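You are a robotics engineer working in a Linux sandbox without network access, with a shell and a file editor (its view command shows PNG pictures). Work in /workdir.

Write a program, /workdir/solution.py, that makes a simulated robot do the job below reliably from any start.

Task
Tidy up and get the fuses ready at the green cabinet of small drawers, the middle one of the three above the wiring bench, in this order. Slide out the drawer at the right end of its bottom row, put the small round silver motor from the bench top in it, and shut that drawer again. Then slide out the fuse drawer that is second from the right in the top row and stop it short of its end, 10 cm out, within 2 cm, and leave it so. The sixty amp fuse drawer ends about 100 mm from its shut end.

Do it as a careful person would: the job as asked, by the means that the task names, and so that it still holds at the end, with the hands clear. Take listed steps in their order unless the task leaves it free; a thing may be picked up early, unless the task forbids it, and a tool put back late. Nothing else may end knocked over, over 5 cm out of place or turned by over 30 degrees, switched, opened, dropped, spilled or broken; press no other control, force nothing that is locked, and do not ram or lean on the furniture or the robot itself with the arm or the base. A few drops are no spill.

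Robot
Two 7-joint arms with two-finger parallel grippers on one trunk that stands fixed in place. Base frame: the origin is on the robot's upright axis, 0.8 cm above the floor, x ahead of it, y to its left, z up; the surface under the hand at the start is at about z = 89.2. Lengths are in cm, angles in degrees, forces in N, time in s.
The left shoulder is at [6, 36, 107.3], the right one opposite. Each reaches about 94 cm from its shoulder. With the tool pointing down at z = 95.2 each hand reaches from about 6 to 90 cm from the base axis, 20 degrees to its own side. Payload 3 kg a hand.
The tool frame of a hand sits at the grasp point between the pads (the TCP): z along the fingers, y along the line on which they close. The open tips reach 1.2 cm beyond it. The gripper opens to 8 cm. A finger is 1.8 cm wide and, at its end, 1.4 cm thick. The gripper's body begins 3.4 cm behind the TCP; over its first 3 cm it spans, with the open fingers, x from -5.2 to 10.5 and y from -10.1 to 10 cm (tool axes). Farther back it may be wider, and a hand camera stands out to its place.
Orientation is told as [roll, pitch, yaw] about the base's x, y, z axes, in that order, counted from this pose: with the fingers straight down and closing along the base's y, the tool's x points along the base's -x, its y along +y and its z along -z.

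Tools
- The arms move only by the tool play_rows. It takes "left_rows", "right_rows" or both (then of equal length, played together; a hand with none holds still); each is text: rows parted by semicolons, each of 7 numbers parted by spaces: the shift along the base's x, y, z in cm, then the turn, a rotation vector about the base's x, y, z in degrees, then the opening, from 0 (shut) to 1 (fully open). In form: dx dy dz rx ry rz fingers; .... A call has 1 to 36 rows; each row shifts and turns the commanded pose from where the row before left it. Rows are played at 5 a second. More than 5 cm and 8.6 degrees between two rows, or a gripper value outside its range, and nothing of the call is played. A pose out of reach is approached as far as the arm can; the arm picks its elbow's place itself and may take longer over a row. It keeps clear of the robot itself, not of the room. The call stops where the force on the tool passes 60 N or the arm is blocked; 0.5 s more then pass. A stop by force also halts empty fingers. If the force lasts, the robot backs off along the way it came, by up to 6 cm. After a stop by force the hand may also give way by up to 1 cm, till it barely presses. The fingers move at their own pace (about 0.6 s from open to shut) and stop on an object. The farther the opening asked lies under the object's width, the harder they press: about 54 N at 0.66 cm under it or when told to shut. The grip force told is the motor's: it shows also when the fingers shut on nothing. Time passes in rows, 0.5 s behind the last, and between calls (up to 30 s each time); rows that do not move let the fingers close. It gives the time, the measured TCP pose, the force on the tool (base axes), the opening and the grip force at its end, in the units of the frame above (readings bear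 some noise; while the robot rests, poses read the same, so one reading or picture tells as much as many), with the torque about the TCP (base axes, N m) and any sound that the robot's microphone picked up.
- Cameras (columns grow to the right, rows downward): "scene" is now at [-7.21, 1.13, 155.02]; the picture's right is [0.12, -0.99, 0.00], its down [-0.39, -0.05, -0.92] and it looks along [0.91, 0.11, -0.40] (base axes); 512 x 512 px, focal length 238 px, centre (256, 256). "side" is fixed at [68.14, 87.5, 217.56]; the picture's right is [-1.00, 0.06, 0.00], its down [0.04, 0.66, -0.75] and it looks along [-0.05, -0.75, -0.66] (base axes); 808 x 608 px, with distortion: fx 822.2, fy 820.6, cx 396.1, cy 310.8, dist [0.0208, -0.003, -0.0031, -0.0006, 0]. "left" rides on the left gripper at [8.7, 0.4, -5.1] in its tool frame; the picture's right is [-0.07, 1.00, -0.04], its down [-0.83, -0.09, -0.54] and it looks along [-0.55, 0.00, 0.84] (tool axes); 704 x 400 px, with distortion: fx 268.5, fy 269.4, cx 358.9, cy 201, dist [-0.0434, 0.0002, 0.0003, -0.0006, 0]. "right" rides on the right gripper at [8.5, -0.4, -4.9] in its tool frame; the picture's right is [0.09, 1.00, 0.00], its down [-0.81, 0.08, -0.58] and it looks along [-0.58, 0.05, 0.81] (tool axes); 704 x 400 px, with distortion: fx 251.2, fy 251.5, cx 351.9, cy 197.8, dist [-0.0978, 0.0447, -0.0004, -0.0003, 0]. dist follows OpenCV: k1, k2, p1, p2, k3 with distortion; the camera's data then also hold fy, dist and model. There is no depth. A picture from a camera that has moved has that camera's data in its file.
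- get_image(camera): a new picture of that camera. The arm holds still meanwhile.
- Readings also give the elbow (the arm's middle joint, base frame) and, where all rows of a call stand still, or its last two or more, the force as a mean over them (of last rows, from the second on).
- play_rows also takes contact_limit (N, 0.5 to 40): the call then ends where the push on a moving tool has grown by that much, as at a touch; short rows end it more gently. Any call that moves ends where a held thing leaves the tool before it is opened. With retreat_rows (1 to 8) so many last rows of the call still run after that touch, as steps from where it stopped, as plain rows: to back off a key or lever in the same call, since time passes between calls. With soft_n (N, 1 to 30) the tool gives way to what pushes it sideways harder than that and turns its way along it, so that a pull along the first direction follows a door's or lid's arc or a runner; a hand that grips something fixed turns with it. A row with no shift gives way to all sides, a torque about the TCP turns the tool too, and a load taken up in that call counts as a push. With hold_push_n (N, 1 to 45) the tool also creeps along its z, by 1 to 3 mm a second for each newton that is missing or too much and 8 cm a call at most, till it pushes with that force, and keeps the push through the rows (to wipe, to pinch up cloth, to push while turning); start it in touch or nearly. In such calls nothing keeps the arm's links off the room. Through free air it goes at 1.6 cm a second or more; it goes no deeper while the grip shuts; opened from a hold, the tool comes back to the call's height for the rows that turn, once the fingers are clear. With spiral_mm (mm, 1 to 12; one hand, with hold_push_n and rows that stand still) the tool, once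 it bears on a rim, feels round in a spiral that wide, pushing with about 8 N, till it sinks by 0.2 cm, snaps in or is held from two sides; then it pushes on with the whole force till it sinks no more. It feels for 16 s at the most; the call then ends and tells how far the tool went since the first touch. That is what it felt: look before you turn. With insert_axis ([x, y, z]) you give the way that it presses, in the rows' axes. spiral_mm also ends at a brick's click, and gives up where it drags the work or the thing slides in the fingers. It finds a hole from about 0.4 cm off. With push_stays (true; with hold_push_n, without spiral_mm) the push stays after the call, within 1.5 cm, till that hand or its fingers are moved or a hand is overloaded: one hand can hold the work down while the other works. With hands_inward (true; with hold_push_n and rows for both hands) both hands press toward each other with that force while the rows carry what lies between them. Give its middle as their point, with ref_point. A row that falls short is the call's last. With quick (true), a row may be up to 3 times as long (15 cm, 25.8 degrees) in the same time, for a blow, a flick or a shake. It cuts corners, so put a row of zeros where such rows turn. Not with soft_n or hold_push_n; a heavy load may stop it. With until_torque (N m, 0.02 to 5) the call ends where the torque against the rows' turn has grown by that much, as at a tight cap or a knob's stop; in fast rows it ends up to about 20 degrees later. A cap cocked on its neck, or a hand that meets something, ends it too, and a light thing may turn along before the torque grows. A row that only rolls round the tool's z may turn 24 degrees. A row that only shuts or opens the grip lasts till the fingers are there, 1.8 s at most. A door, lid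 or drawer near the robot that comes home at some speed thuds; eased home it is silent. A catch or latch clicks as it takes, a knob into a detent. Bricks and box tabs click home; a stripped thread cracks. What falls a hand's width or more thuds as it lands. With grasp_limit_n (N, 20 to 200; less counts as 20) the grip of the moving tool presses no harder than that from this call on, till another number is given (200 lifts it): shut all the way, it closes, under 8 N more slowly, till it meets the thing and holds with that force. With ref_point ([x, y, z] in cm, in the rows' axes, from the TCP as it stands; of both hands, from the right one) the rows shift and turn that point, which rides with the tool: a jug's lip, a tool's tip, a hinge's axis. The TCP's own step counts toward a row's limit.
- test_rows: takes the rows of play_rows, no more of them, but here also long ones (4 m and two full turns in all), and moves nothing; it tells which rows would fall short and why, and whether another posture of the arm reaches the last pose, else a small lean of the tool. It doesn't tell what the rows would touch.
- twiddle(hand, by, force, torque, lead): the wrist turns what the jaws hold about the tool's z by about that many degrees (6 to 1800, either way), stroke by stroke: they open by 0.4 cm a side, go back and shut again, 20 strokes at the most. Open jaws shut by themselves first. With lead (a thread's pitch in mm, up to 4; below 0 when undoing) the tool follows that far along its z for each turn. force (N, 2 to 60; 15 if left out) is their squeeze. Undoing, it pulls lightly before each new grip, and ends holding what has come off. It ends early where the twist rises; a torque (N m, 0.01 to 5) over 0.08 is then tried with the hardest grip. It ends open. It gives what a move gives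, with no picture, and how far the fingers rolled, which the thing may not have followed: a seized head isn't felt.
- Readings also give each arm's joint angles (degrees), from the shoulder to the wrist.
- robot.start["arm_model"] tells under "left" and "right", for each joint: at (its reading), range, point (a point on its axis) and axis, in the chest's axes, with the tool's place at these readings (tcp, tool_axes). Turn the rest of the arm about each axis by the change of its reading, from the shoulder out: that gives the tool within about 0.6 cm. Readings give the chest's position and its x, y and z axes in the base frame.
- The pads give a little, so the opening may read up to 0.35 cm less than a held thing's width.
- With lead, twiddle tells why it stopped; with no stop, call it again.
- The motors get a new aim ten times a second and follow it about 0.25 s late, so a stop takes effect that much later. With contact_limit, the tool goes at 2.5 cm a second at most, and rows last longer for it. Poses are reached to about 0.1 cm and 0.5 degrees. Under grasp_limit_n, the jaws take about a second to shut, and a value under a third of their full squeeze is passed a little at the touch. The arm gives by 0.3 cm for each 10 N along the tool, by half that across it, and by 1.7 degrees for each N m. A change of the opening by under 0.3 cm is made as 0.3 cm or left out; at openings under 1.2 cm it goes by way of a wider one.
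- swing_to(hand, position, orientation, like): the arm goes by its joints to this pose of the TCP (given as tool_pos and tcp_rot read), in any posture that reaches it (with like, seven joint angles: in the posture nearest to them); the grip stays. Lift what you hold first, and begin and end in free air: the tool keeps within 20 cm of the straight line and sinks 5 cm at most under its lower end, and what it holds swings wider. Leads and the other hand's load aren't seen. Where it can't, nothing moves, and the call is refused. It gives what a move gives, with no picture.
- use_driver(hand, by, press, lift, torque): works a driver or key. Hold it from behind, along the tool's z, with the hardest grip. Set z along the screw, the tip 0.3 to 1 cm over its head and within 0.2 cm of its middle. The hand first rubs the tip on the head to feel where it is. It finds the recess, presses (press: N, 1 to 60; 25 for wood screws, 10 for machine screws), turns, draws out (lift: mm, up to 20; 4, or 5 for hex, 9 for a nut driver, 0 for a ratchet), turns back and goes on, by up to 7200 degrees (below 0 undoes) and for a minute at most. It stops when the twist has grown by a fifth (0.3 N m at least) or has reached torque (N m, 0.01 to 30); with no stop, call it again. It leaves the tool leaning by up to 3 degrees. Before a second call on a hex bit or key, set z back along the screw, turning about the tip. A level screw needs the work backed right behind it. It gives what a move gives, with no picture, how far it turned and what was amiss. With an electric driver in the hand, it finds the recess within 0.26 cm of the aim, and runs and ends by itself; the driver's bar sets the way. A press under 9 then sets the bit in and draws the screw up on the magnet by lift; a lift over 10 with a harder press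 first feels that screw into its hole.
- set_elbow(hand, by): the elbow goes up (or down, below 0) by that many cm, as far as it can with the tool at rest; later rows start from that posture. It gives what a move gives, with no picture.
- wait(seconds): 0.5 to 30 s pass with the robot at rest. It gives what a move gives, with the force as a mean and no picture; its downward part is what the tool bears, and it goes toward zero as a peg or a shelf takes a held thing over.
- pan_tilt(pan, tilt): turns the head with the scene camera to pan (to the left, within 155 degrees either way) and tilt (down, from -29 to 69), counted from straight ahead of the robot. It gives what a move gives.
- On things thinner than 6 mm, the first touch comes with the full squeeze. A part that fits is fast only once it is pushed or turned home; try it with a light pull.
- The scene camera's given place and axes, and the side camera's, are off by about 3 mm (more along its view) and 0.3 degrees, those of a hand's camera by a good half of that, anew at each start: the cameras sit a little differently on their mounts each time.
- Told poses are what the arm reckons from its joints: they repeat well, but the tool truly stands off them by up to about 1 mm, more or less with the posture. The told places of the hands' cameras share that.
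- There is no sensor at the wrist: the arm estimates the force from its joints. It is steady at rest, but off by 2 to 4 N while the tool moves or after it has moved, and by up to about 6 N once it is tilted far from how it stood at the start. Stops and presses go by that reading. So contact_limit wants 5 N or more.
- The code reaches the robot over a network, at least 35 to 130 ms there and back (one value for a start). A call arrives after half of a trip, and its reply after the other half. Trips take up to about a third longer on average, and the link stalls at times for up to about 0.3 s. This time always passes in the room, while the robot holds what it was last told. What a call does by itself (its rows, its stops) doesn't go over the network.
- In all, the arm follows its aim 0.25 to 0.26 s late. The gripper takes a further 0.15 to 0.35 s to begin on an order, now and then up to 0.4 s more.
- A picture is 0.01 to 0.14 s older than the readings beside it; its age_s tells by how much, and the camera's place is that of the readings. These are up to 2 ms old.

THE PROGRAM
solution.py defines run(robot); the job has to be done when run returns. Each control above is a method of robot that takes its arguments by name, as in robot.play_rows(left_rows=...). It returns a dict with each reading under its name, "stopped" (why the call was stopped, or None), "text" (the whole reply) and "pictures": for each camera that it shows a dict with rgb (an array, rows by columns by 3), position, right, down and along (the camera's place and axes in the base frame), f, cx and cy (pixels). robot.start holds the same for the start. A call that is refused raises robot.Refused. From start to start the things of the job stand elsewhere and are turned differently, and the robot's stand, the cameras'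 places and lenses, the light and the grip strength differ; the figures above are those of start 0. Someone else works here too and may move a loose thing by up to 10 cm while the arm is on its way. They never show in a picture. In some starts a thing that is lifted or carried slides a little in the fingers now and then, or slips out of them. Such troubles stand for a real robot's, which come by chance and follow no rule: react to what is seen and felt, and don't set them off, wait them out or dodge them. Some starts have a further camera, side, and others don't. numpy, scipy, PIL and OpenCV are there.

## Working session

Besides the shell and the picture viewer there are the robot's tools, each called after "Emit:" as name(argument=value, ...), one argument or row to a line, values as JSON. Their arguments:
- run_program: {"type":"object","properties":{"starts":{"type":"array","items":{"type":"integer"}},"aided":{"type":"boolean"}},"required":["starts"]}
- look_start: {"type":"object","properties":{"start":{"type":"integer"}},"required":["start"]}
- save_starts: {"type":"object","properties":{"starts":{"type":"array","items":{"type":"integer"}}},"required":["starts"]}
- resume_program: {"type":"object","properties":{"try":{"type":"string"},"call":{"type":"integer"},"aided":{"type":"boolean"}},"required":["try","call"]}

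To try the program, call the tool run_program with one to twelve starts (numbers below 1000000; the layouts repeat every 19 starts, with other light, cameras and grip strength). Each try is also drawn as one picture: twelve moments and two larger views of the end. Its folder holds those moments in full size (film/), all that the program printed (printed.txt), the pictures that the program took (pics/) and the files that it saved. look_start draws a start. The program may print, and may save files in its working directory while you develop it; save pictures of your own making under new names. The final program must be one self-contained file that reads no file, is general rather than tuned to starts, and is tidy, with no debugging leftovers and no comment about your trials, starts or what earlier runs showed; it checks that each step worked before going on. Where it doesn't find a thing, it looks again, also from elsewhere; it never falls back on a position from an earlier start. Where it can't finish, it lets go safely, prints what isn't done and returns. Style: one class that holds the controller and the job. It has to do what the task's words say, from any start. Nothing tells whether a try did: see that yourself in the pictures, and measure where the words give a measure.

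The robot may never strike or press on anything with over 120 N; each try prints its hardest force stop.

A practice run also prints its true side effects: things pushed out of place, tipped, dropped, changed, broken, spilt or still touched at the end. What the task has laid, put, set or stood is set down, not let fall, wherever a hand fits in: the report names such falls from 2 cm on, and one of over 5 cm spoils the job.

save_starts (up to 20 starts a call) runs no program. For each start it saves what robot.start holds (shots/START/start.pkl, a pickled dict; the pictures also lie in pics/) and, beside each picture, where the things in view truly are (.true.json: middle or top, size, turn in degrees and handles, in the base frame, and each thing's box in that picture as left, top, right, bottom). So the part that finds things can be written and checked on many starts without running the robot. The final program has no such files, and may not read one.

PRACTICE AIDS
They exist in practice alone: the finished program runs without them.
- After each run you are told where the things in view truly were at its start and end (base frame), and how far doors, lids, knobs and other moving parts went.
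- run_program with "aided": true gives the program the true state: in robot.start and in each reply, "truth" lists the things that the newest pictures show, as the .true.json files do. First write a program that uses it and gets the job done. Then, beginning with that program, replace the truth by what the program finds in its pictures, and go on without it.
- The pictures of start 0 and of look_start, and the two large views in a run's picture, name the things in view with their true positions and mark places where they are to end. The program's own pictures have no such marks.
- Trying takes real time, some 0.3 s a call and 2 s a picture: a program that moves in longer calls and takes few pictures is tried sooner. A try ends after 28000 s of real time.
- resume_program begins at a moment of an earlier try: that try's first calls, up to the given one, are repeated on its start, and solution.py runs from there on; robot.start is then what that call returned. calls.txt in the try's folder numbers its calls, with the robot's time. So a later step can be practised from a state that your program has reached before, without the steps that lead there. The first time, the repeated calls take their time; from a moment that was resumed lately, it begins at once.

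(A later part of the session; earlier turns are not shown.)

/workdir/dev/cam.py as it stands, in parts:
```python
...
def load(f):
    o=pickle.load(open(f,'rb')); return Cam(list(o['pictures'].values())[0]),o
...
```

View /workdir/pics/a.png

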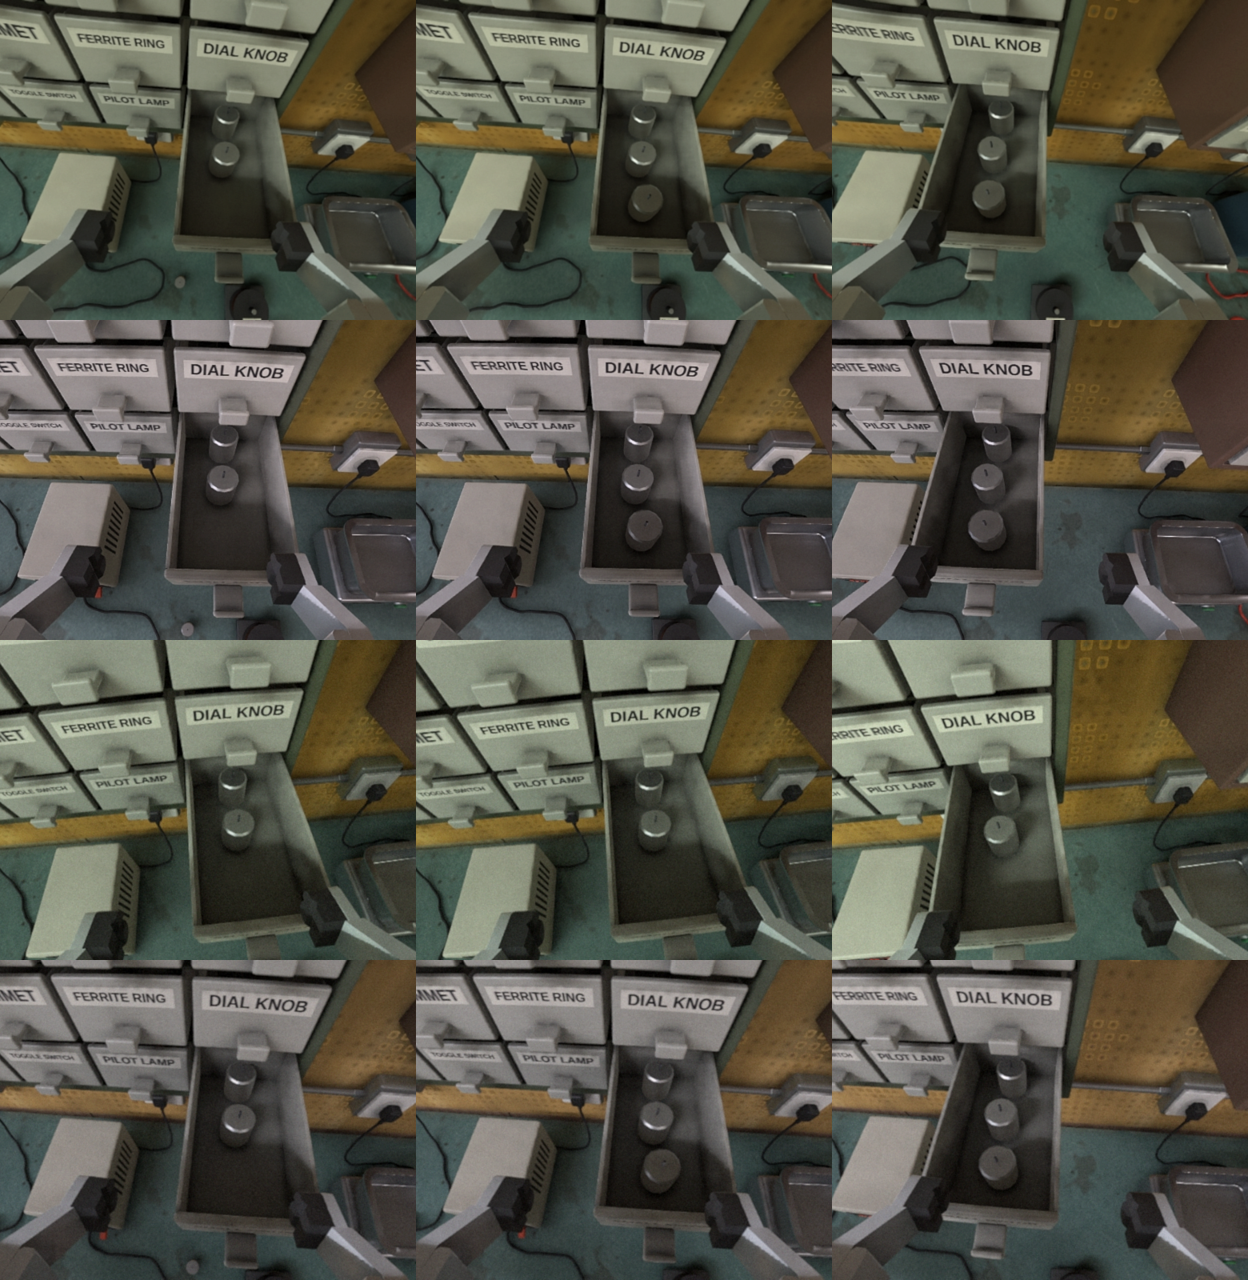

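```bash
cd /workdir && cat > src/b_view.py <<'E'


# Geometry and pictures. A frame is (x, y, z, yaw) in the base frame.

def grid(xs, ys, zs):
    """All points with these coordinates; an axis with one value is dropped."""
    return np.squeeze(np.stack(np.meshgrid(xs, ys, zs, indexing="ij"), axis=-1)).astype(float)


def turn(heading, tilt=0, spin=0):
    return Rotation.from_euler("ZYZ", [heading, -tilt, -spin], degrees=True)


def to_base(frame, points):
    return np.asarray(points, float) @ turn(frame[3]).as_matrix().T + frame[:3]


def from_base(frame, points):
    return (np.asarray(points, float) - frame[:3]) @ turn(frame[3]).as_matrix()


def blur(image, sigma):
    return cv2.GaussianBlur(image.astype(np.float32), (0, 0), sigma)


def correlation(a, b):
    a, b = a - a.mean(), b - b.mean()
    return float((a * b).sum() / (np.sqrt((a * a).sum() * (b * b).sum()) + 1e-9))


def view_of(picture, frame=BASE):
    """A picture with its camera in a frame. Colours are logarithms, so light only adds to them."""
    colour = np.log(np.asarray(picture["rgb"], np.float32) + 10)
    axes = np.array([picture[name] for name in ("right", "down", "along")], float)
    return SimpleNamespace(
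        colour=colour, grey=colour.mean(axis=2),
        position=from_base(frame, picture["position"]), axes=axes @ turn(frame[3]).as_matrix(),
        lens=(picture["f"], picture.get("fy", picture["f"]), picture["cx"], picture["cy"]),
        dist=picture.get("dist", np.zeros(5)))


def project(view, points):
    """Columns and rows of points in a view, and whether the picture covers them."""
    local = (np.asarray(points, float) - view.position) @ view.axes.T
    depth = np.maximum(local[..., 2], 1e-3)
    x, y = local[..., 0] / depth, local[..., 1] / depth
    (fx, fy, cx, cy), (k1, k2, p1, p2, k3) = view.lens, view.dist
    r2 = np.minimum(x * x + y * y, 3.0)
    radial = 1 + r2 * (k1 + r2 * (k2 + r2 * k3))
    u = fx * (x * radial + 2 * p1 * x * y + p2 * (r2 + 2 * x * x)) + cx
    v = fy * (y * radial + 2 * p2 * x * y + p1 * (r2 + 2 * y * y)) + cy
    height, width = view.grey.shape
    seen = (r2 < 3.0) & (u >= 0) & (u <= width - 1) & (v >= 0) & (v <= height - 1)
    return np.clip(u, 0, width - 1), np.clip(v, 0, height - 1), seen


def sample(view, image, points):
    """What an image of this view shows at a 2-D array of points, and which are covered."""
    u, v, seen = project(view, points)
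    return cv2.remap(image, u.astype(np.float32), v.astype(np.float32), cv2.INTER_LINEAR), seen
E
cat > src/c_cabinet.py <<'E'


# Seeing the cabinet.

def handle_of(drawer, out=0.0):
    return np.array([-out, drawer[0] * PITCH_Y, drawer[1] * PITCH_Z])


def spot_cabinets(view):
    """Rough frames of the cabinets within the arms' reach in a head picture, the best first."""
    ys = np.arange(-FRONT_HALF_WIDTH - 1.2, (COLUMNS - 1) * PITCH_Y + FRONT_HALF_WIDTH + 1.3, 0.1)
    zs = np.arange(FRONT_BOTTOM - 1.2, (ROWS - 1) * PITCH_Z + FRONT_TOP + 1.3, 0.1)
    across = sum(abs(ys - n * PITCH_Y) < FRONT_HALF_WIDTH for n in range(COLUMNS))
    up = sum((zs > FRONT_BOTTOM + n * PITCH_Z) & (zs < FRONT_TOP + n * PITCH_Z) for n in range(ROWS))
    pattern = blur(np.outer(across, up), 2.5)[::4, ::4].copy()
    paleness = view.colour.min(axis=2)
    plane = grid(FRONT_X, np.arange(-50, 95, 0.4), np.arange(115, 170, 0.4))
    matches = []
    for distance, yaw in itertools.product(range(62, 98), range(-18, 19, 2)):
        wall = (distance, 0, 0, yaw)
        image, _ = sample(view, paleness, to_base(wall, plane))
        scores = cv2.matchTemplate(image - blur(image, 8), pattern, cv2.TM_CCOEFF_NORMED)
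        corner = plane[np.unravel_index(scores.argmax(), scores.shape)]
        origin = to_base(wall, corner - (FRONT_X, ys[0], zs[0]))
        matches.append((scores.max(), np.append(origin, yaw)))
    found = []
    for score, frame in sorted(matches, key=lambda match: -match[0]):
        if score > 0.35 and all(abs(frame[1] - other[1]) > 45 for other in found):
            found.append(frame)
            log("spot", score, frame)  #DEV
    return found


def front_edges(view, frame, reach):
    """Where the drawer fronts are seen to end: (eye, seen point, axis, value it should have)."""
    offsets = np.arange(-reach - 0.3, reach + 0.3, 0.05)
    middle = np.array([FRONT_X, 0, (FRONT_TOP + FRONT_BOTTOM) / 2])
    half = np.array([0, FRONT_HALF_WIDTH, (FRONT_TOP - FRONT_BOTTOM) / 2])
    edges = []
    for *drawer, axis, side in itertools.product(range(COLUMNS), range(ROWS), (1, 2), (-1, 1)):
        outward, along = side * np.eye(3)[axis], np.eye(3)[3 - axis]
        centre = handle_of(drawer) + middle + outward * half
        line = centre + np.linspace(-0.85, 0.85, 30)[:, None] * along * half
        strip = to_base(frame, line + offsets[:, None, None] * outward)
        patch, seen = sample(view, view.grey, strip)
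        profile = np.exp(np.percentile(patch, 60, axis=1))
        fall = -ndimage.gaussian_filter1d(profile / profile.max(), 1.5, order=1)[6:-6]
        if seen.all() and fall.max() > 0.02:
            point = to_base(frame, centre + offsets[6 + fall.argmax()] * outward)
            edges.append((view.position, point, axis, centre[axis]))
    return edges


def fit_cabinet(views, frame):
    """Fit the grid of drawer fronts to close views in the base frame. Gives its frame, or None."""
    def misfit(trial, eyes, points, axes, values):
        eyes, points = from_base(trial, eyes), from_base(trial, points)
        hits = eyes + (points - eyes) * ((FRONT_X - eyes[:, :1]) / (points[:, :1] - eyes[:, :1]))
        return hits[np.arange(len(hits)), axes] - values

    for reach in (2.0, 1.2, 0.6, 0.4):
        edges = [edge for view in views for edge in front_edges(view, frame, reach)]
        if len(edges) < 60:
            return None
        fit = least_squares(misfit, frame, loss="cauchy", f_scale=reach / 4,
                            args=[np.array(column) for column in zip(*edges)])
        frame = fit.x
    log("fit", len(edges), np.mean(abs(fit.fun) < 0.2), frame)  #DEV
    return frame if np.mean(abs(fit.fun) < 0.2) > 0.6 else None


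def rim_is_green(views):
    """Whether green runs above, below and right of the grid: it is then the whole, right one."""
    def colour_at(points):
        samples = [sample(view, view.colour, points)[0] for view in views]
        return np.median(np.reshape(samples, (-1, 3)), axis=0)

    ys, zs = np.linspace(0, 2 * PITCH_Y, 30), np.linspace(PITCH_Z, ROWS * PITCH_Z - 4, 30)
    rim = np.array([0.5, 0.7, 0.9])
    strips = [grid(FRONT_X + 0.4, -FRONT_HALF_WIDTH - rim, zs),
              grid(FRONT_X + 0.4, ys + PITCH_Y, FRONT_BOTTOM - rim),
              grid(FRONT_X + 0.4, ys, (ROWS - 1) * PITCH_Z + FRONT_TOP + rim)]
    tints = [colour_at(strip) - colour_at(grid(FRONT_X, ys, zs)) for strip in strips]
    log("green", np.array([[g - r, g - b] for r, g, b in tints]).ravel())  #DEV
    return all(green - max(red, blue) > 0.015 for red, green, blue in tints)


def drawer_out(views, drawer):
    """How far a drawer stands out, by the depth at which two views agree on its label, or None."""
    def agreement(out):
        points = label + handle_of(drawer, out)
        patches, seen = zip(*(sample(view, view.grey, points) for view in views))
        strokes = [ndimage.gaussian_filter(patch, 1.5, order=(1, 0)) for patch in patches]
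        return correlation(*strokes) if np.all(seen) else -1

    label = grid(FRONT_X, np.arange(-3.9, 3.9, 0.06), np.arange(1.8, 3.4, 0.06))
    best = max(np.arange(-1, TRAVEL + 1.5, 0.04), key=agreement)
    log("out", drawer, best, agreement(best))  #DEV
    return float(best) if agreement(best) > 0.5 else None


def clutter(view, x):
    """How strong the edges are that show in the open motor drawer about this place along it."""
    points = grid(x + np.arange(-2, 2, 0.06), np.arange(-1.8, 1.8, 0.06), FLOOR_Z + 1.5)
    patch, _ = sample(view, view.grey, points)
    return float(np.percentile(ndimage.gaussian_gradient_magnitude(patch, 2), 97))
E
cat > src/d_bench.py <<'E'


# Seeing the bench.

def bench_height(views):
    """The height at which two views agree on the bench top, or None."""
    def agreement(z, step=0.15):
        points = grid(x + np.arange(0, 40, step), y + np.arange(-20, 20, step), z)
        (a, seen_a), (b, seen_b) = (sample(view, blur(view.grey, 1.5), points) for view in views)
        a, b = a - blur(a, 6), b - blur(b, 6)
        local = blur(a * b, 8) / np.sqrt(blur(a * a, 8) * blur(b * b, 8) + 1e-12)
        return np.mean(np.maximum(local, 0) ** 2 * (seen_a & seen_b))

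    x, y, _ = np.mean([view.position for view in views], axis=0)
    rough = max(np.arange(-50, -30, 0.5), key=lambda z: agreement(z, step=0.25))
    height = max(rough + np.arange(-0.6, 0.6, 0.05), key=agreement)
    return float(height) if agreement(height) > 1.6 * agreement(height - 3) else None


def redness(view, bench):
    """How much redder than the green bench top each pixel is; all that stands on it is."""
    image = blur(view.colour[..., 0] - view.colour[..., 1], 1.0)
    top, seen = sample(view, image, grid(np.arange(-55, 12), np.arange(-50, 60), bench))
    return image - np.float32(np.percentile(top[seen], 30))


def sector_kernels(inside, outside, bearing):
    """Filters that each compare one eighth of a shape with what lies just around it."""
    kernels = []
    for middle in np.arange(0, 2 * np.pi, np.pi / 4):
        sector = np.cos(bearing - middle) > np.cos(np.pi / 7)
        a, b = sector & inside, sector & outside
        kernels.append((a / a.sum() - b / b.sum()).astype(np.float32))
    return kernels


def find_standing(views, bench, xs, ys):
    x, y = np.moveaxis(grid(np.arange(-25, 26) * 0.1, np.arange(-25, 26) * 0.1, 0), -1, 0)[:2]
    r = np.hypot(x, y)
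    images = [redness(view, bench) for view in views]
    res = []
    for h in (2.4, 2.7, 3.0, 3.3):
        points = grid(xs, ys, bench + h)
        maps = [sample(v, im, points) for v, im in zip(views, images)]
        for radius in (1.15, 1.35):
            ks = sector_kernels((r < radius - 0.1) & (r > 0.4), (r > radius + 0.1) & (r < radius + 0.6), np.arctan2(y, x))
            s = np.min([np.sort([cv2.filter2D(np.minimum(m, .3), -1, k) for k in ks], axis=0)[:2].mean(0) * seen for m, seen in maps], axis=0)
            res.append((s, points, radius))
    return res
E
cat > src/a_head.py <<'E'
"""Put the small motor away in its drawer, then set the sixty amp fuse drawer 10 cm out.

Lengths are in cm, angles in degrees. Most places are given in the cabinet's frame: its origin
is the handle of the shut bottom right drawer, x runs into the cabinet, y to the left, z up.
The attitude of a hand is (heading, tilt, spin): it leans by tilt from straight down toward
the heading, and is spun about its fingers; at a spin of 180 its camera is on top.
"""
import itertools
from types import SimpleNamespace

import cv2
import numpy as np
from scipy import ndimage
from scipy.optimize import least_squares
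from scipy.spatial.transform import Rotation

BASE = (0, 0, 0, 0)

# The cabinet and its drawers, counted from a drawer's handle.
COLUMNS, ROWS = 5, 4
PITCH_Y, PITCH_Z = 9.52, 6.2
FRONT_X, FRONT_HALF_WIDTH, FRONT_BOTTOM, FRONT_TOP = 1.8, 4.43, -1.6, 3.85
HANDLE_WIDTH, INSIDE_X, FLOOR_Z, TRAVEL = 2.2, 2.6, -1.4, 13.3

# The job: drawers as (column from the right, row from the bottom).
MOTOR_DRAWER, FUSE_DRAWER = (0, 0), (1, ROWS - 1)
MOTOR_DRAWER_OUT, FUSE_DRAWER_OUT = TRAVEL - 0.3, 10.0
def log(*a):  #DEV
    with open("log.txt", "a") as f: f.write(" ".join(str(np.round(x, 2).tolist()) if isinstance(x, (float, np.ndarray, np.floating)) and not isinstance(x, np.float32) else "%.3f" % x if isinstance(x, np.float32) else str(x) for x in a) + "\n")  #DEV
E
cat > ds.py <<'E'
import glob,pickle,time,sys,os
for f in sorted(glob.glob('/workdir/src/[a-f]_*.py')): exec(open(f).read())
LOG=[]
def log(*a): LOG.append(a)
from PIL import Image
np.set_printoptions(suppress=True,precision=2,linewidth=200)
def raw(run,n): return pickle.load(open(f'{run}/{n}.pkl','rb'))
def V(run,n,fr=None): return view_of(list(raw(run,n)['pictures'].values())[0],TF(run)[0] if fr is None else fr)
def TF(run):
    O,yaw,aj=pickle.load(open(f'{run}/frame.pkl','rb')); return np.append(O,yaw),aj
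RUNS=sorted(glob.glob('/workdir/runs/005_*'),key=lambda s:int(s.split('start')[1]))
def rgb(c): return np.clip(np.exp(c)-10,0,255).astype(np.uint8)
def TM(run,n):
    m=[t for t in raw(run,n)['truth'] if t['name']=='small motor' and t['centre'][2]<120]
    return (from_base(TF(run)[0],m[0]['centre']),m[0]) if m else (None,None)
E
cat > tv5.py <<'E'
from ds import *
for run in RUNS:
  for pair in (('b0','b1'),('a0','a1')):
    c,m=TM(run,'b1'); vs=[V(run,n) for n in pair]; b=bench_height(vs); t=time.time()
    res=find_standing(vs,b,np.arange(-45,10,.1),np.arange(-40,45,.1))
    S=np.array([r[0] for r in res]); k,i,j=np.unravel_index(S.argmax(),S.shape); p=res[k][1][i,j]
    S2=S.copy(); S2[:,i-20:i+20,j-20:j+20]=0; k2,i2,j2=np.unravel_index(S2.argmax(),S.shape)
    print(run[-7:],pair[0],'%.3f'%S.max(),(p-c)[:2],'dtop %.2f'%(p[2]-c[2]-m['size'][2]/2),res[k][2],m['size'][0],'| %.3f'%S2.max(),res[k2][1][i2,j2],round(time.time()-t,1))
E
python tv5.py
```

```text
_start0 b0 0.129 [-0.68 -0.2 ] dtop 0.25 1.35 2.7 | 0.029 [-33.6  21.8 -37.7] 2.4
_start0 a0 0.121 [-0.68 -0.3 ] dtop 0.10 1.35 2.7 | 0.039 [-13.1  -36.6  -36.95] 2.3
_start2 b0 0.148 [-0.25  0.29] dtop -0.30 1.35 2.4 | 0.030 [-33.6  22.4 -37.9] 2.2
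_start2 a0 0.137 [-0.35  0.19] dtop -0.20 1.35 2.4 | 0.043 [-13.3 -36.3 -37.2] 2.3
_start3 b0 0.117 [-0.19 -0.33] dtop 0.45 1.35 2.8 | 0.025 [-12.2   29.6  -36.75] 2.3
_start3 a0 0.103 [-0.29 -0.43] dtop 0.45 1.35 2.8 | 0.027 [-26.8   -8.2  -37.65] 2.3
_start5 b0 0.102 [-0.17  0.1 ] dtop -0.35 1.35 2.8 | 0.033 [-33.5   22.1  -38.15] 2.3
_start5 a0 0.093 [-0.07  0.1 ] dtop -0.50 1.35 2.8 | 0.045 [-12.5 -36.1 -37.4] 2.3
_start6 b0 0.154 [-0.15 -0.28] dtop -0.05 1.35 2.6 | 0.034 [-33.4  21.9 -37.9] 2.3
_start6 a0 0.137 [-0.15 -0.38] dtop -0.25 1.35 2.6 | 0.075 [-42.1  36.8 -37.5] 2.3
_start8 b0 0.121 [-0.18 -0.07] dtop -0.40 1.35 2.4 | 0.019 [-11.9  24.2 -37. ] 2.3
_start8 a0 0.113 [-0.28 -0.07] dtop -0.35 1.35 2.4 | 0.049 [-13.4  -36.4  -36.95] 2.3
_start9 b0 0.127 [-0.15 -0.1 ] dtop 0.35 1.35 2.7 | 0.033 [-33.3   22.1  -37.55] 2.3
_start9 a0 0.109 [-0.05 -0.1 ] dtop -0.00 1.35 2.7 | 0.040 [-41.   37.4 -36.7] 2.2
start10 b0 0.109 [-0.88 -0.18] dtop 0.05 1.35 2.8 | 0.023 [-34.    22.2  -37.85] 2.3
start10 a0 0.092 [-0.48 -0.18] dtop -0.50 1.35 2.8 | 0.043 [-13.2 -36.7 -37.2] 2.3
start11 b0 0.094 [-0.08 -0.02] dtop -0.20 1.35 2.7 | 0.025 [-27.2   -7.5  -37.75] 2.3
start11 a0 0.093 [-0.38 -0.12] dtop 0.05 1.35 2.7 | 0.050 [-12.9 -36.3 -36.9] 2.3
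start12 b0 0.121 [-0.15 -0.1 ] dtop 0.30 1.35 2.8 | 0.027 [-26.6  -7.4 -37.7] 2.3
start12 a0 0.116 [-0.25  0.  ] dtop 0.30 1.35 2.8 | 0.039 [-12.8 -35.9 -36.8] 2.3
start13 b0 0.118 [-0.39 -0.07] dtop 0.20 1.35 2.7 | 0.026 [-33.6  21.8 -37.6] 2.2
start13 a0 0.106 [-0.29 -0.27] dtop 0.15 1.35 2.7 | 0.045 [-12.7  -36.5  -36.75] 2.2
start14 b0 0.154 [-0.41 -0.32] dtop -0.10 1.35 2.8 | 0.035 [-33.5  21.7 -37.9] 2.2
start14 a0 0.130 [-0.41 -0.32] dtop 0.10 1.35 2.8 | 0.045 [-27.9 -40.  -37.4] 2.2
```

```bash
cd /workdir && python - <<'E'
from ds import *
s=pickle.load(open('shots/3/start.pkl','rb')); v=view_of(s['pictures']['scene']); ims=[]
for h in ('left','right'):
    p=np.array(s[h+'_tool_pos'])
    for dx in (-10,):
        P=p+grid(dx,np.arange(16,-16,-.05),np.arange(24,-4,-.05)); im=rgb(sample(v,v.colour,P)[0]+.2).transpose(1,0,2).copy()
        for y in range(-15,16,5): cv2.line(im,(int((16-y)*20),540),(int((16-y)*20),560),(255,255,0))
        for z in range(0,25,5): cv2.line(im,(0,(24-z)*20),(15,(24-z)*20),(255,255,0))
        ims.append(im)
Image.fromarray(np.hstack(ims)).save('pics/a.png')
E
```

```text
(no output)
```

View /workdir/pics/a.png

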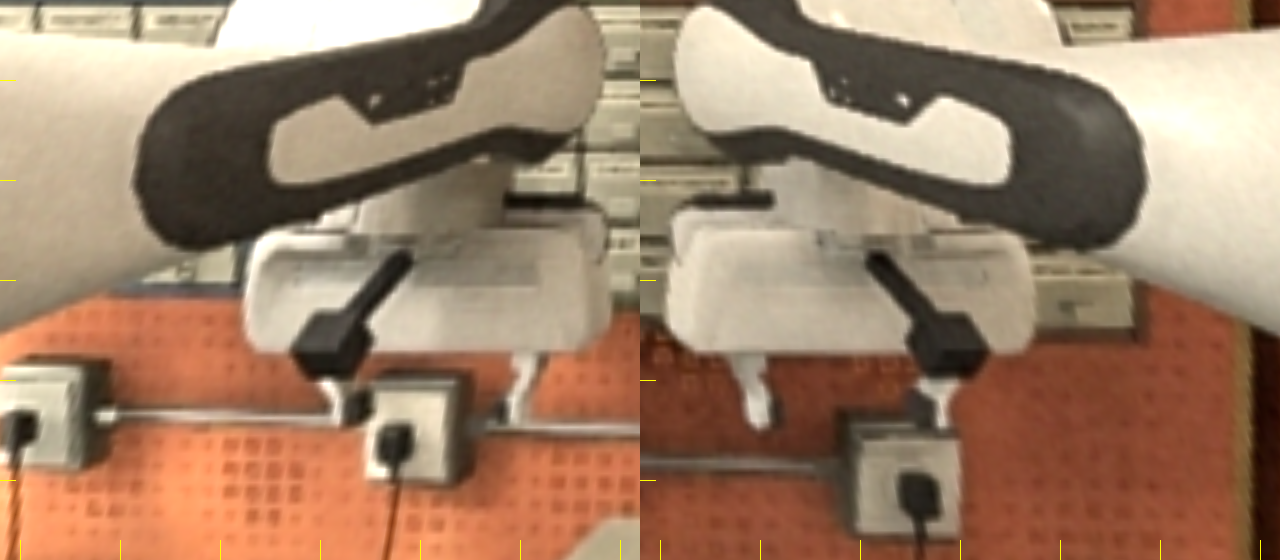

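```bash
cd /workdir && cat > tv6.py <<'E'
from ds import *
def hmap(views,bench,thr=.075):
    xs,ys,hs=np.arange(-55,10,.5),np.arange(-30,36,.5),np.arange(1,21.)
    P=grid(xs,ys,bench+hs); free=np.zeros(P.shape[:3],bool)
    for v in views:
        bare=ndimage.binary_erosion(abs(redness(v,bench))<thr,iterations=2)
        u,w,seen=project(v,P); free|=seen&bare[np.rint(w).astype(int),np.rint(u).astype(int)]
    return ((~free)*hs).max(2)
cols=[]
for s in (0,5,8,9,11,13):
    run=f'runs/005_start{s}'; ims=[]
    v=V(run,'a1'); im,seen=sample(v,v.colour,grid(np.arange(-55,10,.25),np.arange(-30,36,.25),-40.2)); ims.append((rgb(im+.3)*seen[...,None])[::-1,::-1])
    for ns in (['sc','b0','b1'],['sc','b0','b1','d0'],['sc','a0','a1','b0','b1','d0']):
        H=hmap([V(run,n) for n in ns],-40.2)
        ims.append(cv2.resize(cv2.applyColorMap((H/20*255).astype(np.uint8),cv2.COLORMAP_JET)[::-1,::-1,::-1],None,fx=2,fy=2,interpolation=0))
    cols.append(np.vstack(ims))
Image.fromarray(np.hstack(cols)).save('pics/a.png')
E
python tv6.py
```

```text
(no output)
```

View /workdir/pics/a.png

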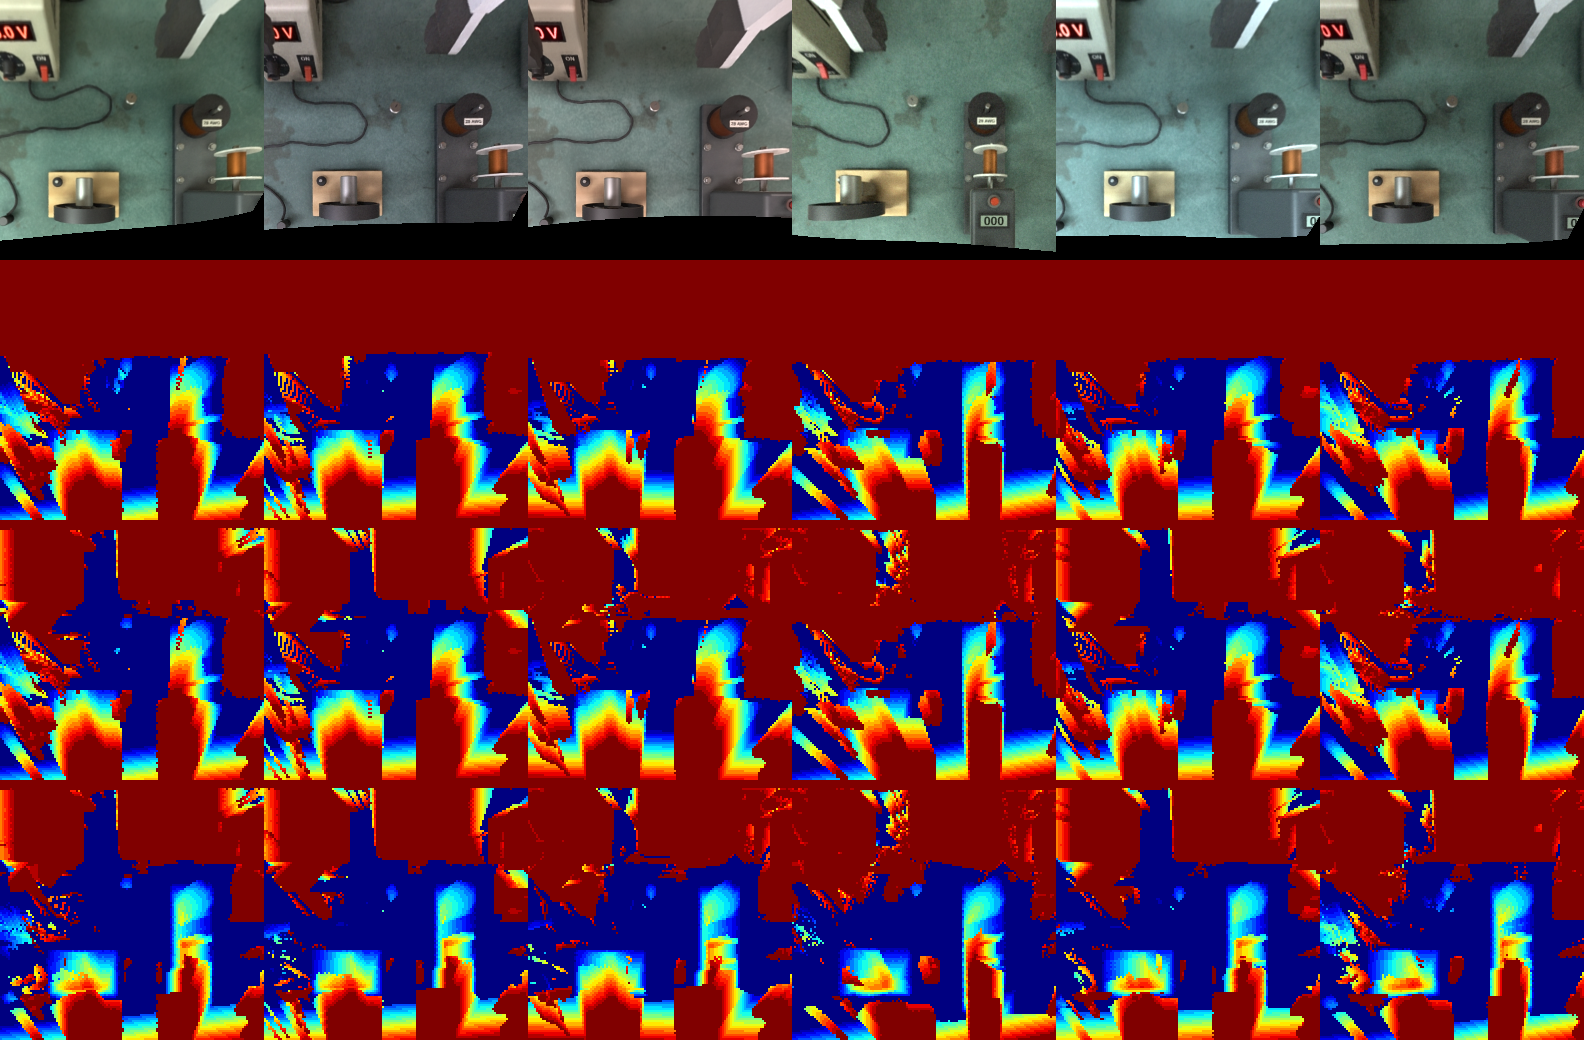

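```bash
cd /workdir && cat > tv6.py <<'E'
from ds import *
def hmap(views,bench,thr=.075):
    xs,ys,hs=np.arange(-55,10,.5),np.arange(-30,36,.5),np.arange(0,19.)
    P=grid(xs,ys,bench+hs); free=np.zeros(P.shape[:3],bool)
    for v in views:
        bare=ndimage.binary_erosion(abs(redness(v,bench))<thr,iterations=2)
        u,w,seen=project(v,P); free|=seen&bare[np.rint(w).astype(int),np.rint(u).astype(int)]
    foot=ndimage.binary_opening(ndimage.binary_fill_holes(~free[...,0]) if 0 else ~free[...,0],np.ones((7,7)))
    return ((~free)*hs).max(2)*foot+foot
cols=[]
for run in RUNS:
    ims=[]
    for ns in (['sc','a0','a1','b0','b1'],):
        H=hmap([V(run,n) for n in ns],-40.2)
        ims.append(cv2.resize(cv2.applyColorMap((H/20*255).astype(np.uint8),cv2.COLORMAP_JET)[::-1,::-1,::-1],None,fx=2,fy=2,interpolation=0))
    cols.append(np.vstack(ims))
Image.fromarray(np.vstack([np.hstack(cols[:6]),np.hstack(cols[6:])])).save('pics/a.png')
E
python tv6.py
```

```text
(no output)
```

View /workdir/pics/a.png

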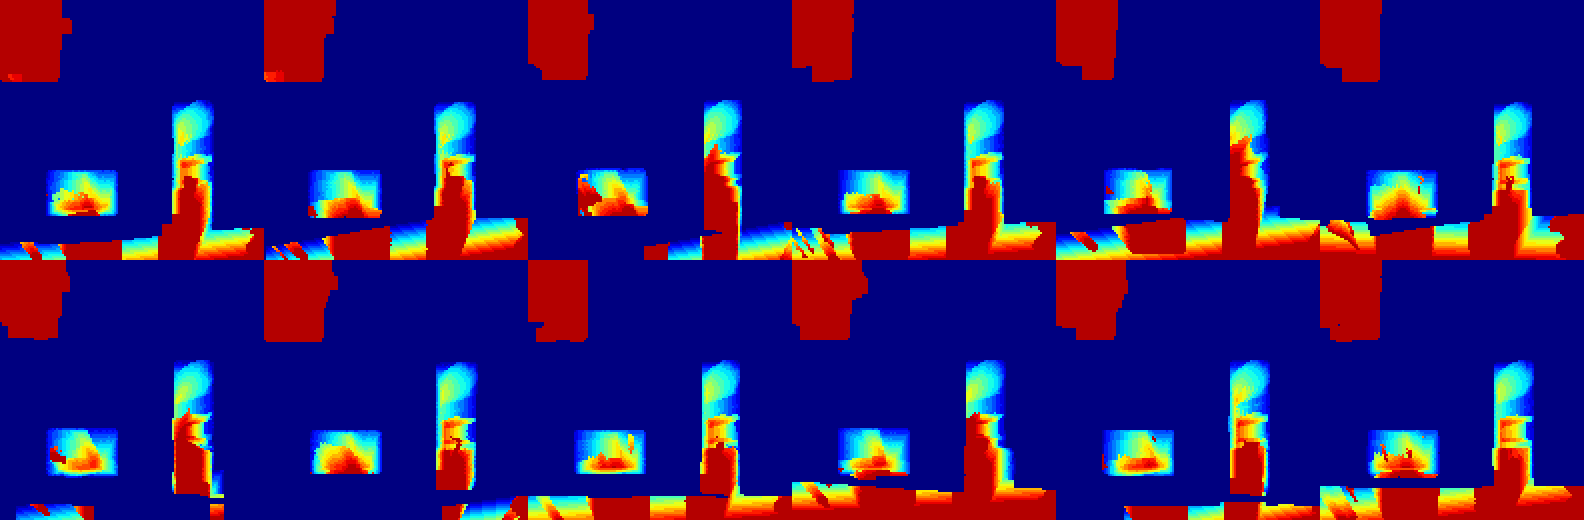

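```bash
cd /workdir && df -h . | tail -1; ls runs/005_start3/ | head -60 | tr '\n' ' '; ls runs/005_start3/pics | head -8; cat runs/005_start3/pics/$(ls runs/005_start3/pics | grep json | sed -n 6p) | head -c 900; echo; cat runs/005_start9/log.txt | cut -c1-200 | sed -n 1,50p; python -c "
import pickle
s=pickle.load(open('shots/3/start.pkl','rb')); print(list(s.keys()))"
```

```text
/dev/vda        252G  2.2G   80G   3% /
a0.pkl a1.pkl b0.pkl b1.pkl b2.pkl b3.pkl b5.pkl c0.pkl c1.pkl calls.txt d0.pkl d1.pkl d2.pkl d3.pkl f0.pkl f1.pkl f2.pkl f3.pkl f4.pkl f5.pkl film film.png frame.pkl g0.pkl g1.pkl g2.pkl g3.pkl h0.pkl h1.pkl h2.pkl h3.pkl log.txt p0.pkl p1.pkl pics printed.txt sc.pkl sd.pkl solution.py 000_left.json
000_left.png
000_right.json
000_right.png
000_scene.json
000_scene.png
000_side.json
000_side.png
{"position": [51.99, 25.68, 150.02], "right": [-0.0966, -0.9943, -0.0458], "down": [-0.3847, 0.0797, -0.9196], "along": [0.918, -0.0712, -0.3902], "f": 312.8, "cx": 348.0, "cy": 197.3, "fy": 312.7, "dist": [-0.1037, 0.0264, -0.0001, 0.0009, 0], "model": "radial", "age_s": 0.033}
 left t1.8 [-38.94  32.71 -12.59] [0. 0. 0.] err 0.09 F [-1.6, 1.0, 1.5] w 7.99 0.0 q [-2, -30, -5, 132, -2, 77, -6] e 139 
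 right t3.5 [-30.47 -50.97 -12.6 ] [0. 0. 0.] err 0.06 F [1.3, 2.1, 1.1] w 7.99 0.0 q [0, -30, -6, 132, -3, 77, -5] e 139 
 left t6.9 [-34.18  16.     4.49] [-5.7678889 45.         0.       ] err 0.10 F [0.5, 2.1, -1.1] w 7.99 0.0 q [3, -44, 9, 134, 2, 45, 6] e 136 
 left t14.6 [-22.    18.16  12.03] [ -5.7678889 105.        180.       ] err 0.16 F [-1.6, 0.7, -1.4] w 7.99 0.0 q [68, -40, -44, 123, -150, 31, -60] e 135 
 left t16.2 [-22.03   1.93  11.93] [ -5.7678889 105.        180.       ] err 0.10 F [0.6, 2.4, -1.0] w 7.99 0.1 q [75, -26, -36, 119, -136, 44, -61] e 139 
 left t17.9 [-8.98  4.09  0.01] [ -5.7678889 100.        180.       ] err 0.09 F [-2.4, 0.5, 1.6] w 7.99 0.0 q [74, 3, -53, 105, -147, 31, -27] e 139 
 left t19.1 [-9.08 -4.1   0.08] [ -5.7678889 100.        180.       ] err 0.16 F [-0.6, 1.9, 0.5] w 7.99 0.0 q [79, 11, -53, 99, -135, 31, -34] e 137 
 left t20.3 [-3.93  0.01 -0.12] [ -5.7678889  90.        180.       ] err 0.14 F [0.9, -0.7, -0.3] w 4.79 0.0 q [66, 21, -54, 84, -126, 9, -36] e 135 
 left t22.5 [-0.03 -0.    0.02] [ -5.7678889  90.        180.       ] err 0.04 F [0.2, 0.8, 1.2] w 4.79 0.1 q [58, 31, -52, 73, -116, 3, -39] e 132 
closed left t24.1 [-0.05 -0.2   0.04] [ -5.7678889  90.        180.       ] err 0.20 F [0.7, -2.4, 1.7] w 2.18 40.9 q [57, 31, -52, 73, -116, 3, -39] e 132 
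pull left t27.0 [-1.208e+01 -1.300e-01  1.000e-02] [ -5.7678889  90.        180.       ] err 0.16 F [2.6, -3.9, 1.3] w 2.18 41.0 q [79, -1, -52, 107, -129, 28, -49] e 139 
pull left t30.1 [-13.28  -0.14   0.  ] [ -5.7678889  90.        180.       ] err 0.34 F [2.2, -5.1, 0.0] w 2.18 41.5 q [79, -4, -51, 109, -128, 29, -52] e 139 stopped in row 11 (left hand): the force 
 left t32.2 [-1.335e+01  1.400e-01  1.000e-02] [ -5.7678889  90.        180.       ] err 0.28 F [-2.3, -0.8, 0.8] w 4.79 0.0 q [79, -4, -51, 109, -126, 29, -53] e 139 
 left t33.2 [-19.03   0.03  -0.05] [ -5.7678889  90.        180.       ] err 0.06 F [0.3, 0.1, -0.8] w 4.79 0.0 q [78, -17, -43, 121, -127, 38, -60] e 139 
 left t34.6 [-18.93  -0.     8.04] [ -5.7678889  65.        180.       ] err 0.08 F [-0.7, 2.1, -0.2] w 7.99 0.1 q [84, -19, -46, 108, -68, 39, -115] e 139 
 left t35.7 [-11.94   3.     7.97] [ -5.7678889  65.        180.       ] err 0.07 F [-3.4, -0.4, 0.7] w 7.99 0.1 q [87, -6, -61, 100, -51, 26, -127] e 139 
 left t36.7 [-12.05  -2.97   8.04] [ -5.7678889  65.        180.       ] err 0.07 F [0.5, 2.0, 0.0] w 7.99 0.0 q [87, 1, -60, 95, -45, 27, -126] e 139 
 left t38.2 [-24.98   4.95   5.94] [ -5.7678889  45.        180.       ] err 0.08 F [0.2, 1.9, 0.8] w 7.99 0.1 q [86, -32, -41, 112, -54, 60, -129] e 137 
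 left t43.9 [-26.01   5.11   2.05] [-5.7678889 20.         0.       ] err 0.12 F [-0.3, 2.0, 1.9] w 7.99 0.0 q [65, -16, -31, 101, -18, 74, 30] e 140 
 left t45.7 [-30.13  22.06  -8.06] [ -5.7678889 -12.          0.       ] err 0.16 F [-0.1, 1.9, 1.4] w 7.99 0.0 q [60, -12, -47, 103, -7, 97, 8] e 139 
 left t48.0 [-29.92  -7.92  -7.93] [ -5.7678889 -12.          0.       ] err 0.14 F [-2.2, 4.0, -0.8] w 7.99 0.1 q [70, 10, -37, 83, 11, 99, 27] e 137 
 left t49.2 [-25.    -6.03 -17.98] [ -5.7678889 -10.          0.       ] err 0.04 F [-0.8, 2.6, 2.6] w 7.99 0.0 q [65, 15, -37, 92, 13, 85, 20] e 136 
 left t51.1 [-25.    13.95 -18.06] [ -5.7678889 -10.          0.       ] err 0.08 F [-0.8, 1.2, 1.0] w 7.99 0.0 q [56, 0, -42, 108, 2, 81, 8] e 139 
 left t52.6 [-22.07   4.58 -25.94] [-5.7678889 10.         0.       ] err 0.10 F [-1.4, 3.4, 1.6] w 7.99 0.1 q [60, 3, -35, 122, -2, 46, 20] e 138 
 left t56.1 [-18.05   4.64 -32.06] [-5.7678889 15.         0.       ] err 0.12 F [0.4, 1.4, 0.9] w 7.99 0.0 q [61, 14, -38, 121, 8, 33, 12] e 136 
 left t59.0 [-17.19   4.61 -37.38] [-5.7678889 15.         0.       ] err 0.05 F [1.1, 1.9, 1.2] w 7.99 0.1 q [57, 21, -34, 120, 14, 27, 8] e 134 
grip left t60.6 [-17.17   4.54 -37.37] [-5.7678889 15.         0.       ] err 0.07 F [0.0, 1.8, 0.7] w 2.55 40.9 q [57, 21, -34, 120, 14, 27, 8] e 134 
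 left t62.4 [-17.13   4.62 -32.09] [-5.7678889 15.         0.       ] err 0.09 F [1.7, 1.7, -1.0] w 2.55 40.8 q [61, 16, -39, 119, 10, 33, 11] e 136 
 left t64.2 [-22.98   2.03 -23.98] [-5.7678889 15.         0.       ] err 0.04 F [0.4, 0.1, -1.3] w 2.55 41.0 q [69, 0, -41, 124, -9, 42, 27] e 139 
 left t66.4 [-22.22   0.51  -0.4 ] [-5.7678889 30.         0.       ] err 8.42 F [-0.4, 1.7, 2.3] w 0.0 31.6 q [70, -9, -35, 101, -19, 64, 33] e 140 stopped in row 9 (left hand): the held thing left t
 left t68.8 [-7.72 -0.02  7.8 ] [-5.7678889 32.         0.       ] err 0.02 F [-0.8, -0.5, 0.2] w 0.0 31.9 q [47, 28, -37, 47, 10, 77, 13] e 132 
down left t71.6 [-7.74  0.03  2.52] [-5.7678889 25.         0.       ] err 0.06 F [0.3, 1.2, 2.2] w 0.0 31.9 q [48, 27, -36, 54, 10, 77, 13] e 132 
down left t74.7 [-7.7   0.01  1.08] [-5.7678889 25.         0.       ] err 1.08 F [1.5, -0.8, 3.1] w 0.0 31.7 q [49, 26, -36, 58, 9, 75, 13] e 133 stopped in row 12 (left hand): the force on the tool 
 left t76.3 [-7.73 -0.13  1.1 ] [-5.7678889 25.         0.       ] err 0.14 F [1.7, -3.2, 3.3] w 3.16 0.0 q [49, 26, -36, 58, 9, 75, 13] e 133 
 left t78.3 [-7.62  0.11  7.75] [-5.7678889 32.         0.       ] err 0.15 F [-0.1, 0.5, 0.8] w 3.2 0.1 q [47, 27, -36, 48, 9, 76, 13] e 132 
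 left t79.8 [-2.313e+01  1.000e-02  8.040e+00] [-5.7678889 45.         0.       ] err 0.13 F [0.1, -0.4, 1.8] w 3.2 0.0 q [67, -16, -28, 103, -37, 55, 42] e 140 
 left t85.7 [-20.94  -0.04   8.03] [ -5.7678889  65.        180.       ] err 0.08 F [-1.3, 1.0, 0.9] w 7.99 0.1 q [81, -22, -41, 111, -70, 41, -113] e 139 
 left t86.9 [-12.06   3.06   8.11] [ -5.7678889  65.        180.       ] err 0.14 F [-1.6, 0.5, 1.0] w 7.99 0.1 q [84, -5, -58, 100, -50, 26, -128] e 139 
 left t88.0 [-11.97  -2.94   7.87] [ -5.7678889  65.        180.       ] err 0.15 F [-0.9, 0.0, 0.5] w 7.99 0.1 q [84, 1, -57, 95, -45, 27, -127] e 139 
 left t89.2 [-17.98  -0.1    8.09] [ -5.7678889  65.        180.       ] err 0.13 F [-0.7, 0.2, 1.1] w 7.99 0.0 q [88, -18, -50, 106, -68, 38, -115] e 139 
 left t90.7 [-17.95  -0.03  -0.06] [ -5.7678889  90.        180.       ] err 0.09 F [-1.9, -0.6, -0.3] w 0.0 31.8 q [79, -15, -45, 119, -126, 37, -59] e 139 
push left t97.5 [-2.65 -0.05 -0.03] [ -5.7678889  90.        180.       ] err 0.07 F [-2.2, 0.5, -0.4] w 0.0 31.5 q [62, 24, -52, 81, -122, 7, -38] e 134 
push left t101.2 [-1.85 -0.04  0.01] [ -5.7678889  90.        180.       ] err 0.85 F [-4.5, 1.3, -0.1] w 0.0 32.2 q [60, 26, -51, 78, -120, 6, -38] e 133 stopped in row 15 (left hand): the force on t
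 left t102.7 [-7.86  0.   -0.1 ] [ -5.7678889  90.        180.       ] err 0.17 F [0.7, 0.5, 0.8] w 7.99 0.1 q [73, 11, -53, 96, -127, 17, -42] e 137 
 left t104.3 [-22.04   8.04  10.05] [ -5.7678889  90.        180.       ] err 0.07 F [-0.9, 0.9, 0.6] w 7.99 0.1 q [71, -32, -39, 121, -117, 32, -81] e 137 
 left t105.5 [-22.03  15.96  14.04] [ -5.7678889 100.        180.       ] err 0.06 F [1.2, -0.8, -0.8] w 7.99 0.0 q [70, -38, -43, 119, -135, 28, -73] e 136 
 left t107.0 [-21.99   0.1   13.93] [ -5.7678889 100.        180.       ] err 0.12 F [0.8, 1.8, 0.5] w 7.99 0.1 q [77, -24, -36, 114, -125, 41, -70] e 139 
 left t108.8 [-5.97  9.39 18.63] [ -5.7678889 100.        180.       ] err 0.14 F [-0.1, 2.0, 0.8] w 4.79 0.0 q [58, 17, -59, 68, -122, -3, -41] e 136 
in left t111.8 [-0.02  9.64 18.64] [ -5.7678889 100.        180.       ] err 0.12 F [-0.9, -0.8, 0.5] w 4.79 0.1 q [41, 29, -52, 58, -75, -7, -79] e 132 
 left t113.4 [-0.    9.29 18.65] [ -5.7678889 100.        180.       ] err 0.35 F [0.2, -2.5, 1.9] w 2.18 40.4 q [41, 29, -52, 58, -75, -8, -79] e 132 
['stopped', 'text', 'clock', 'left_tool_pos', 'left_tcp_rot', 'left_wrist_force', 'left_moment', 'left_gripper_width', 'left_grasp_force', 'left_joint angles', 'left_elbow', 'right_tool_pos', 'right_tcp_rot', 'right_wrist_force', 'right_moment', 'right_gripper_width', 'right_grasp_force', 'right_joint angles', 'right_elbow', 'chest position', 'chest axes', 'head pan, tilt', 'pictures', 'arm_model']
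```

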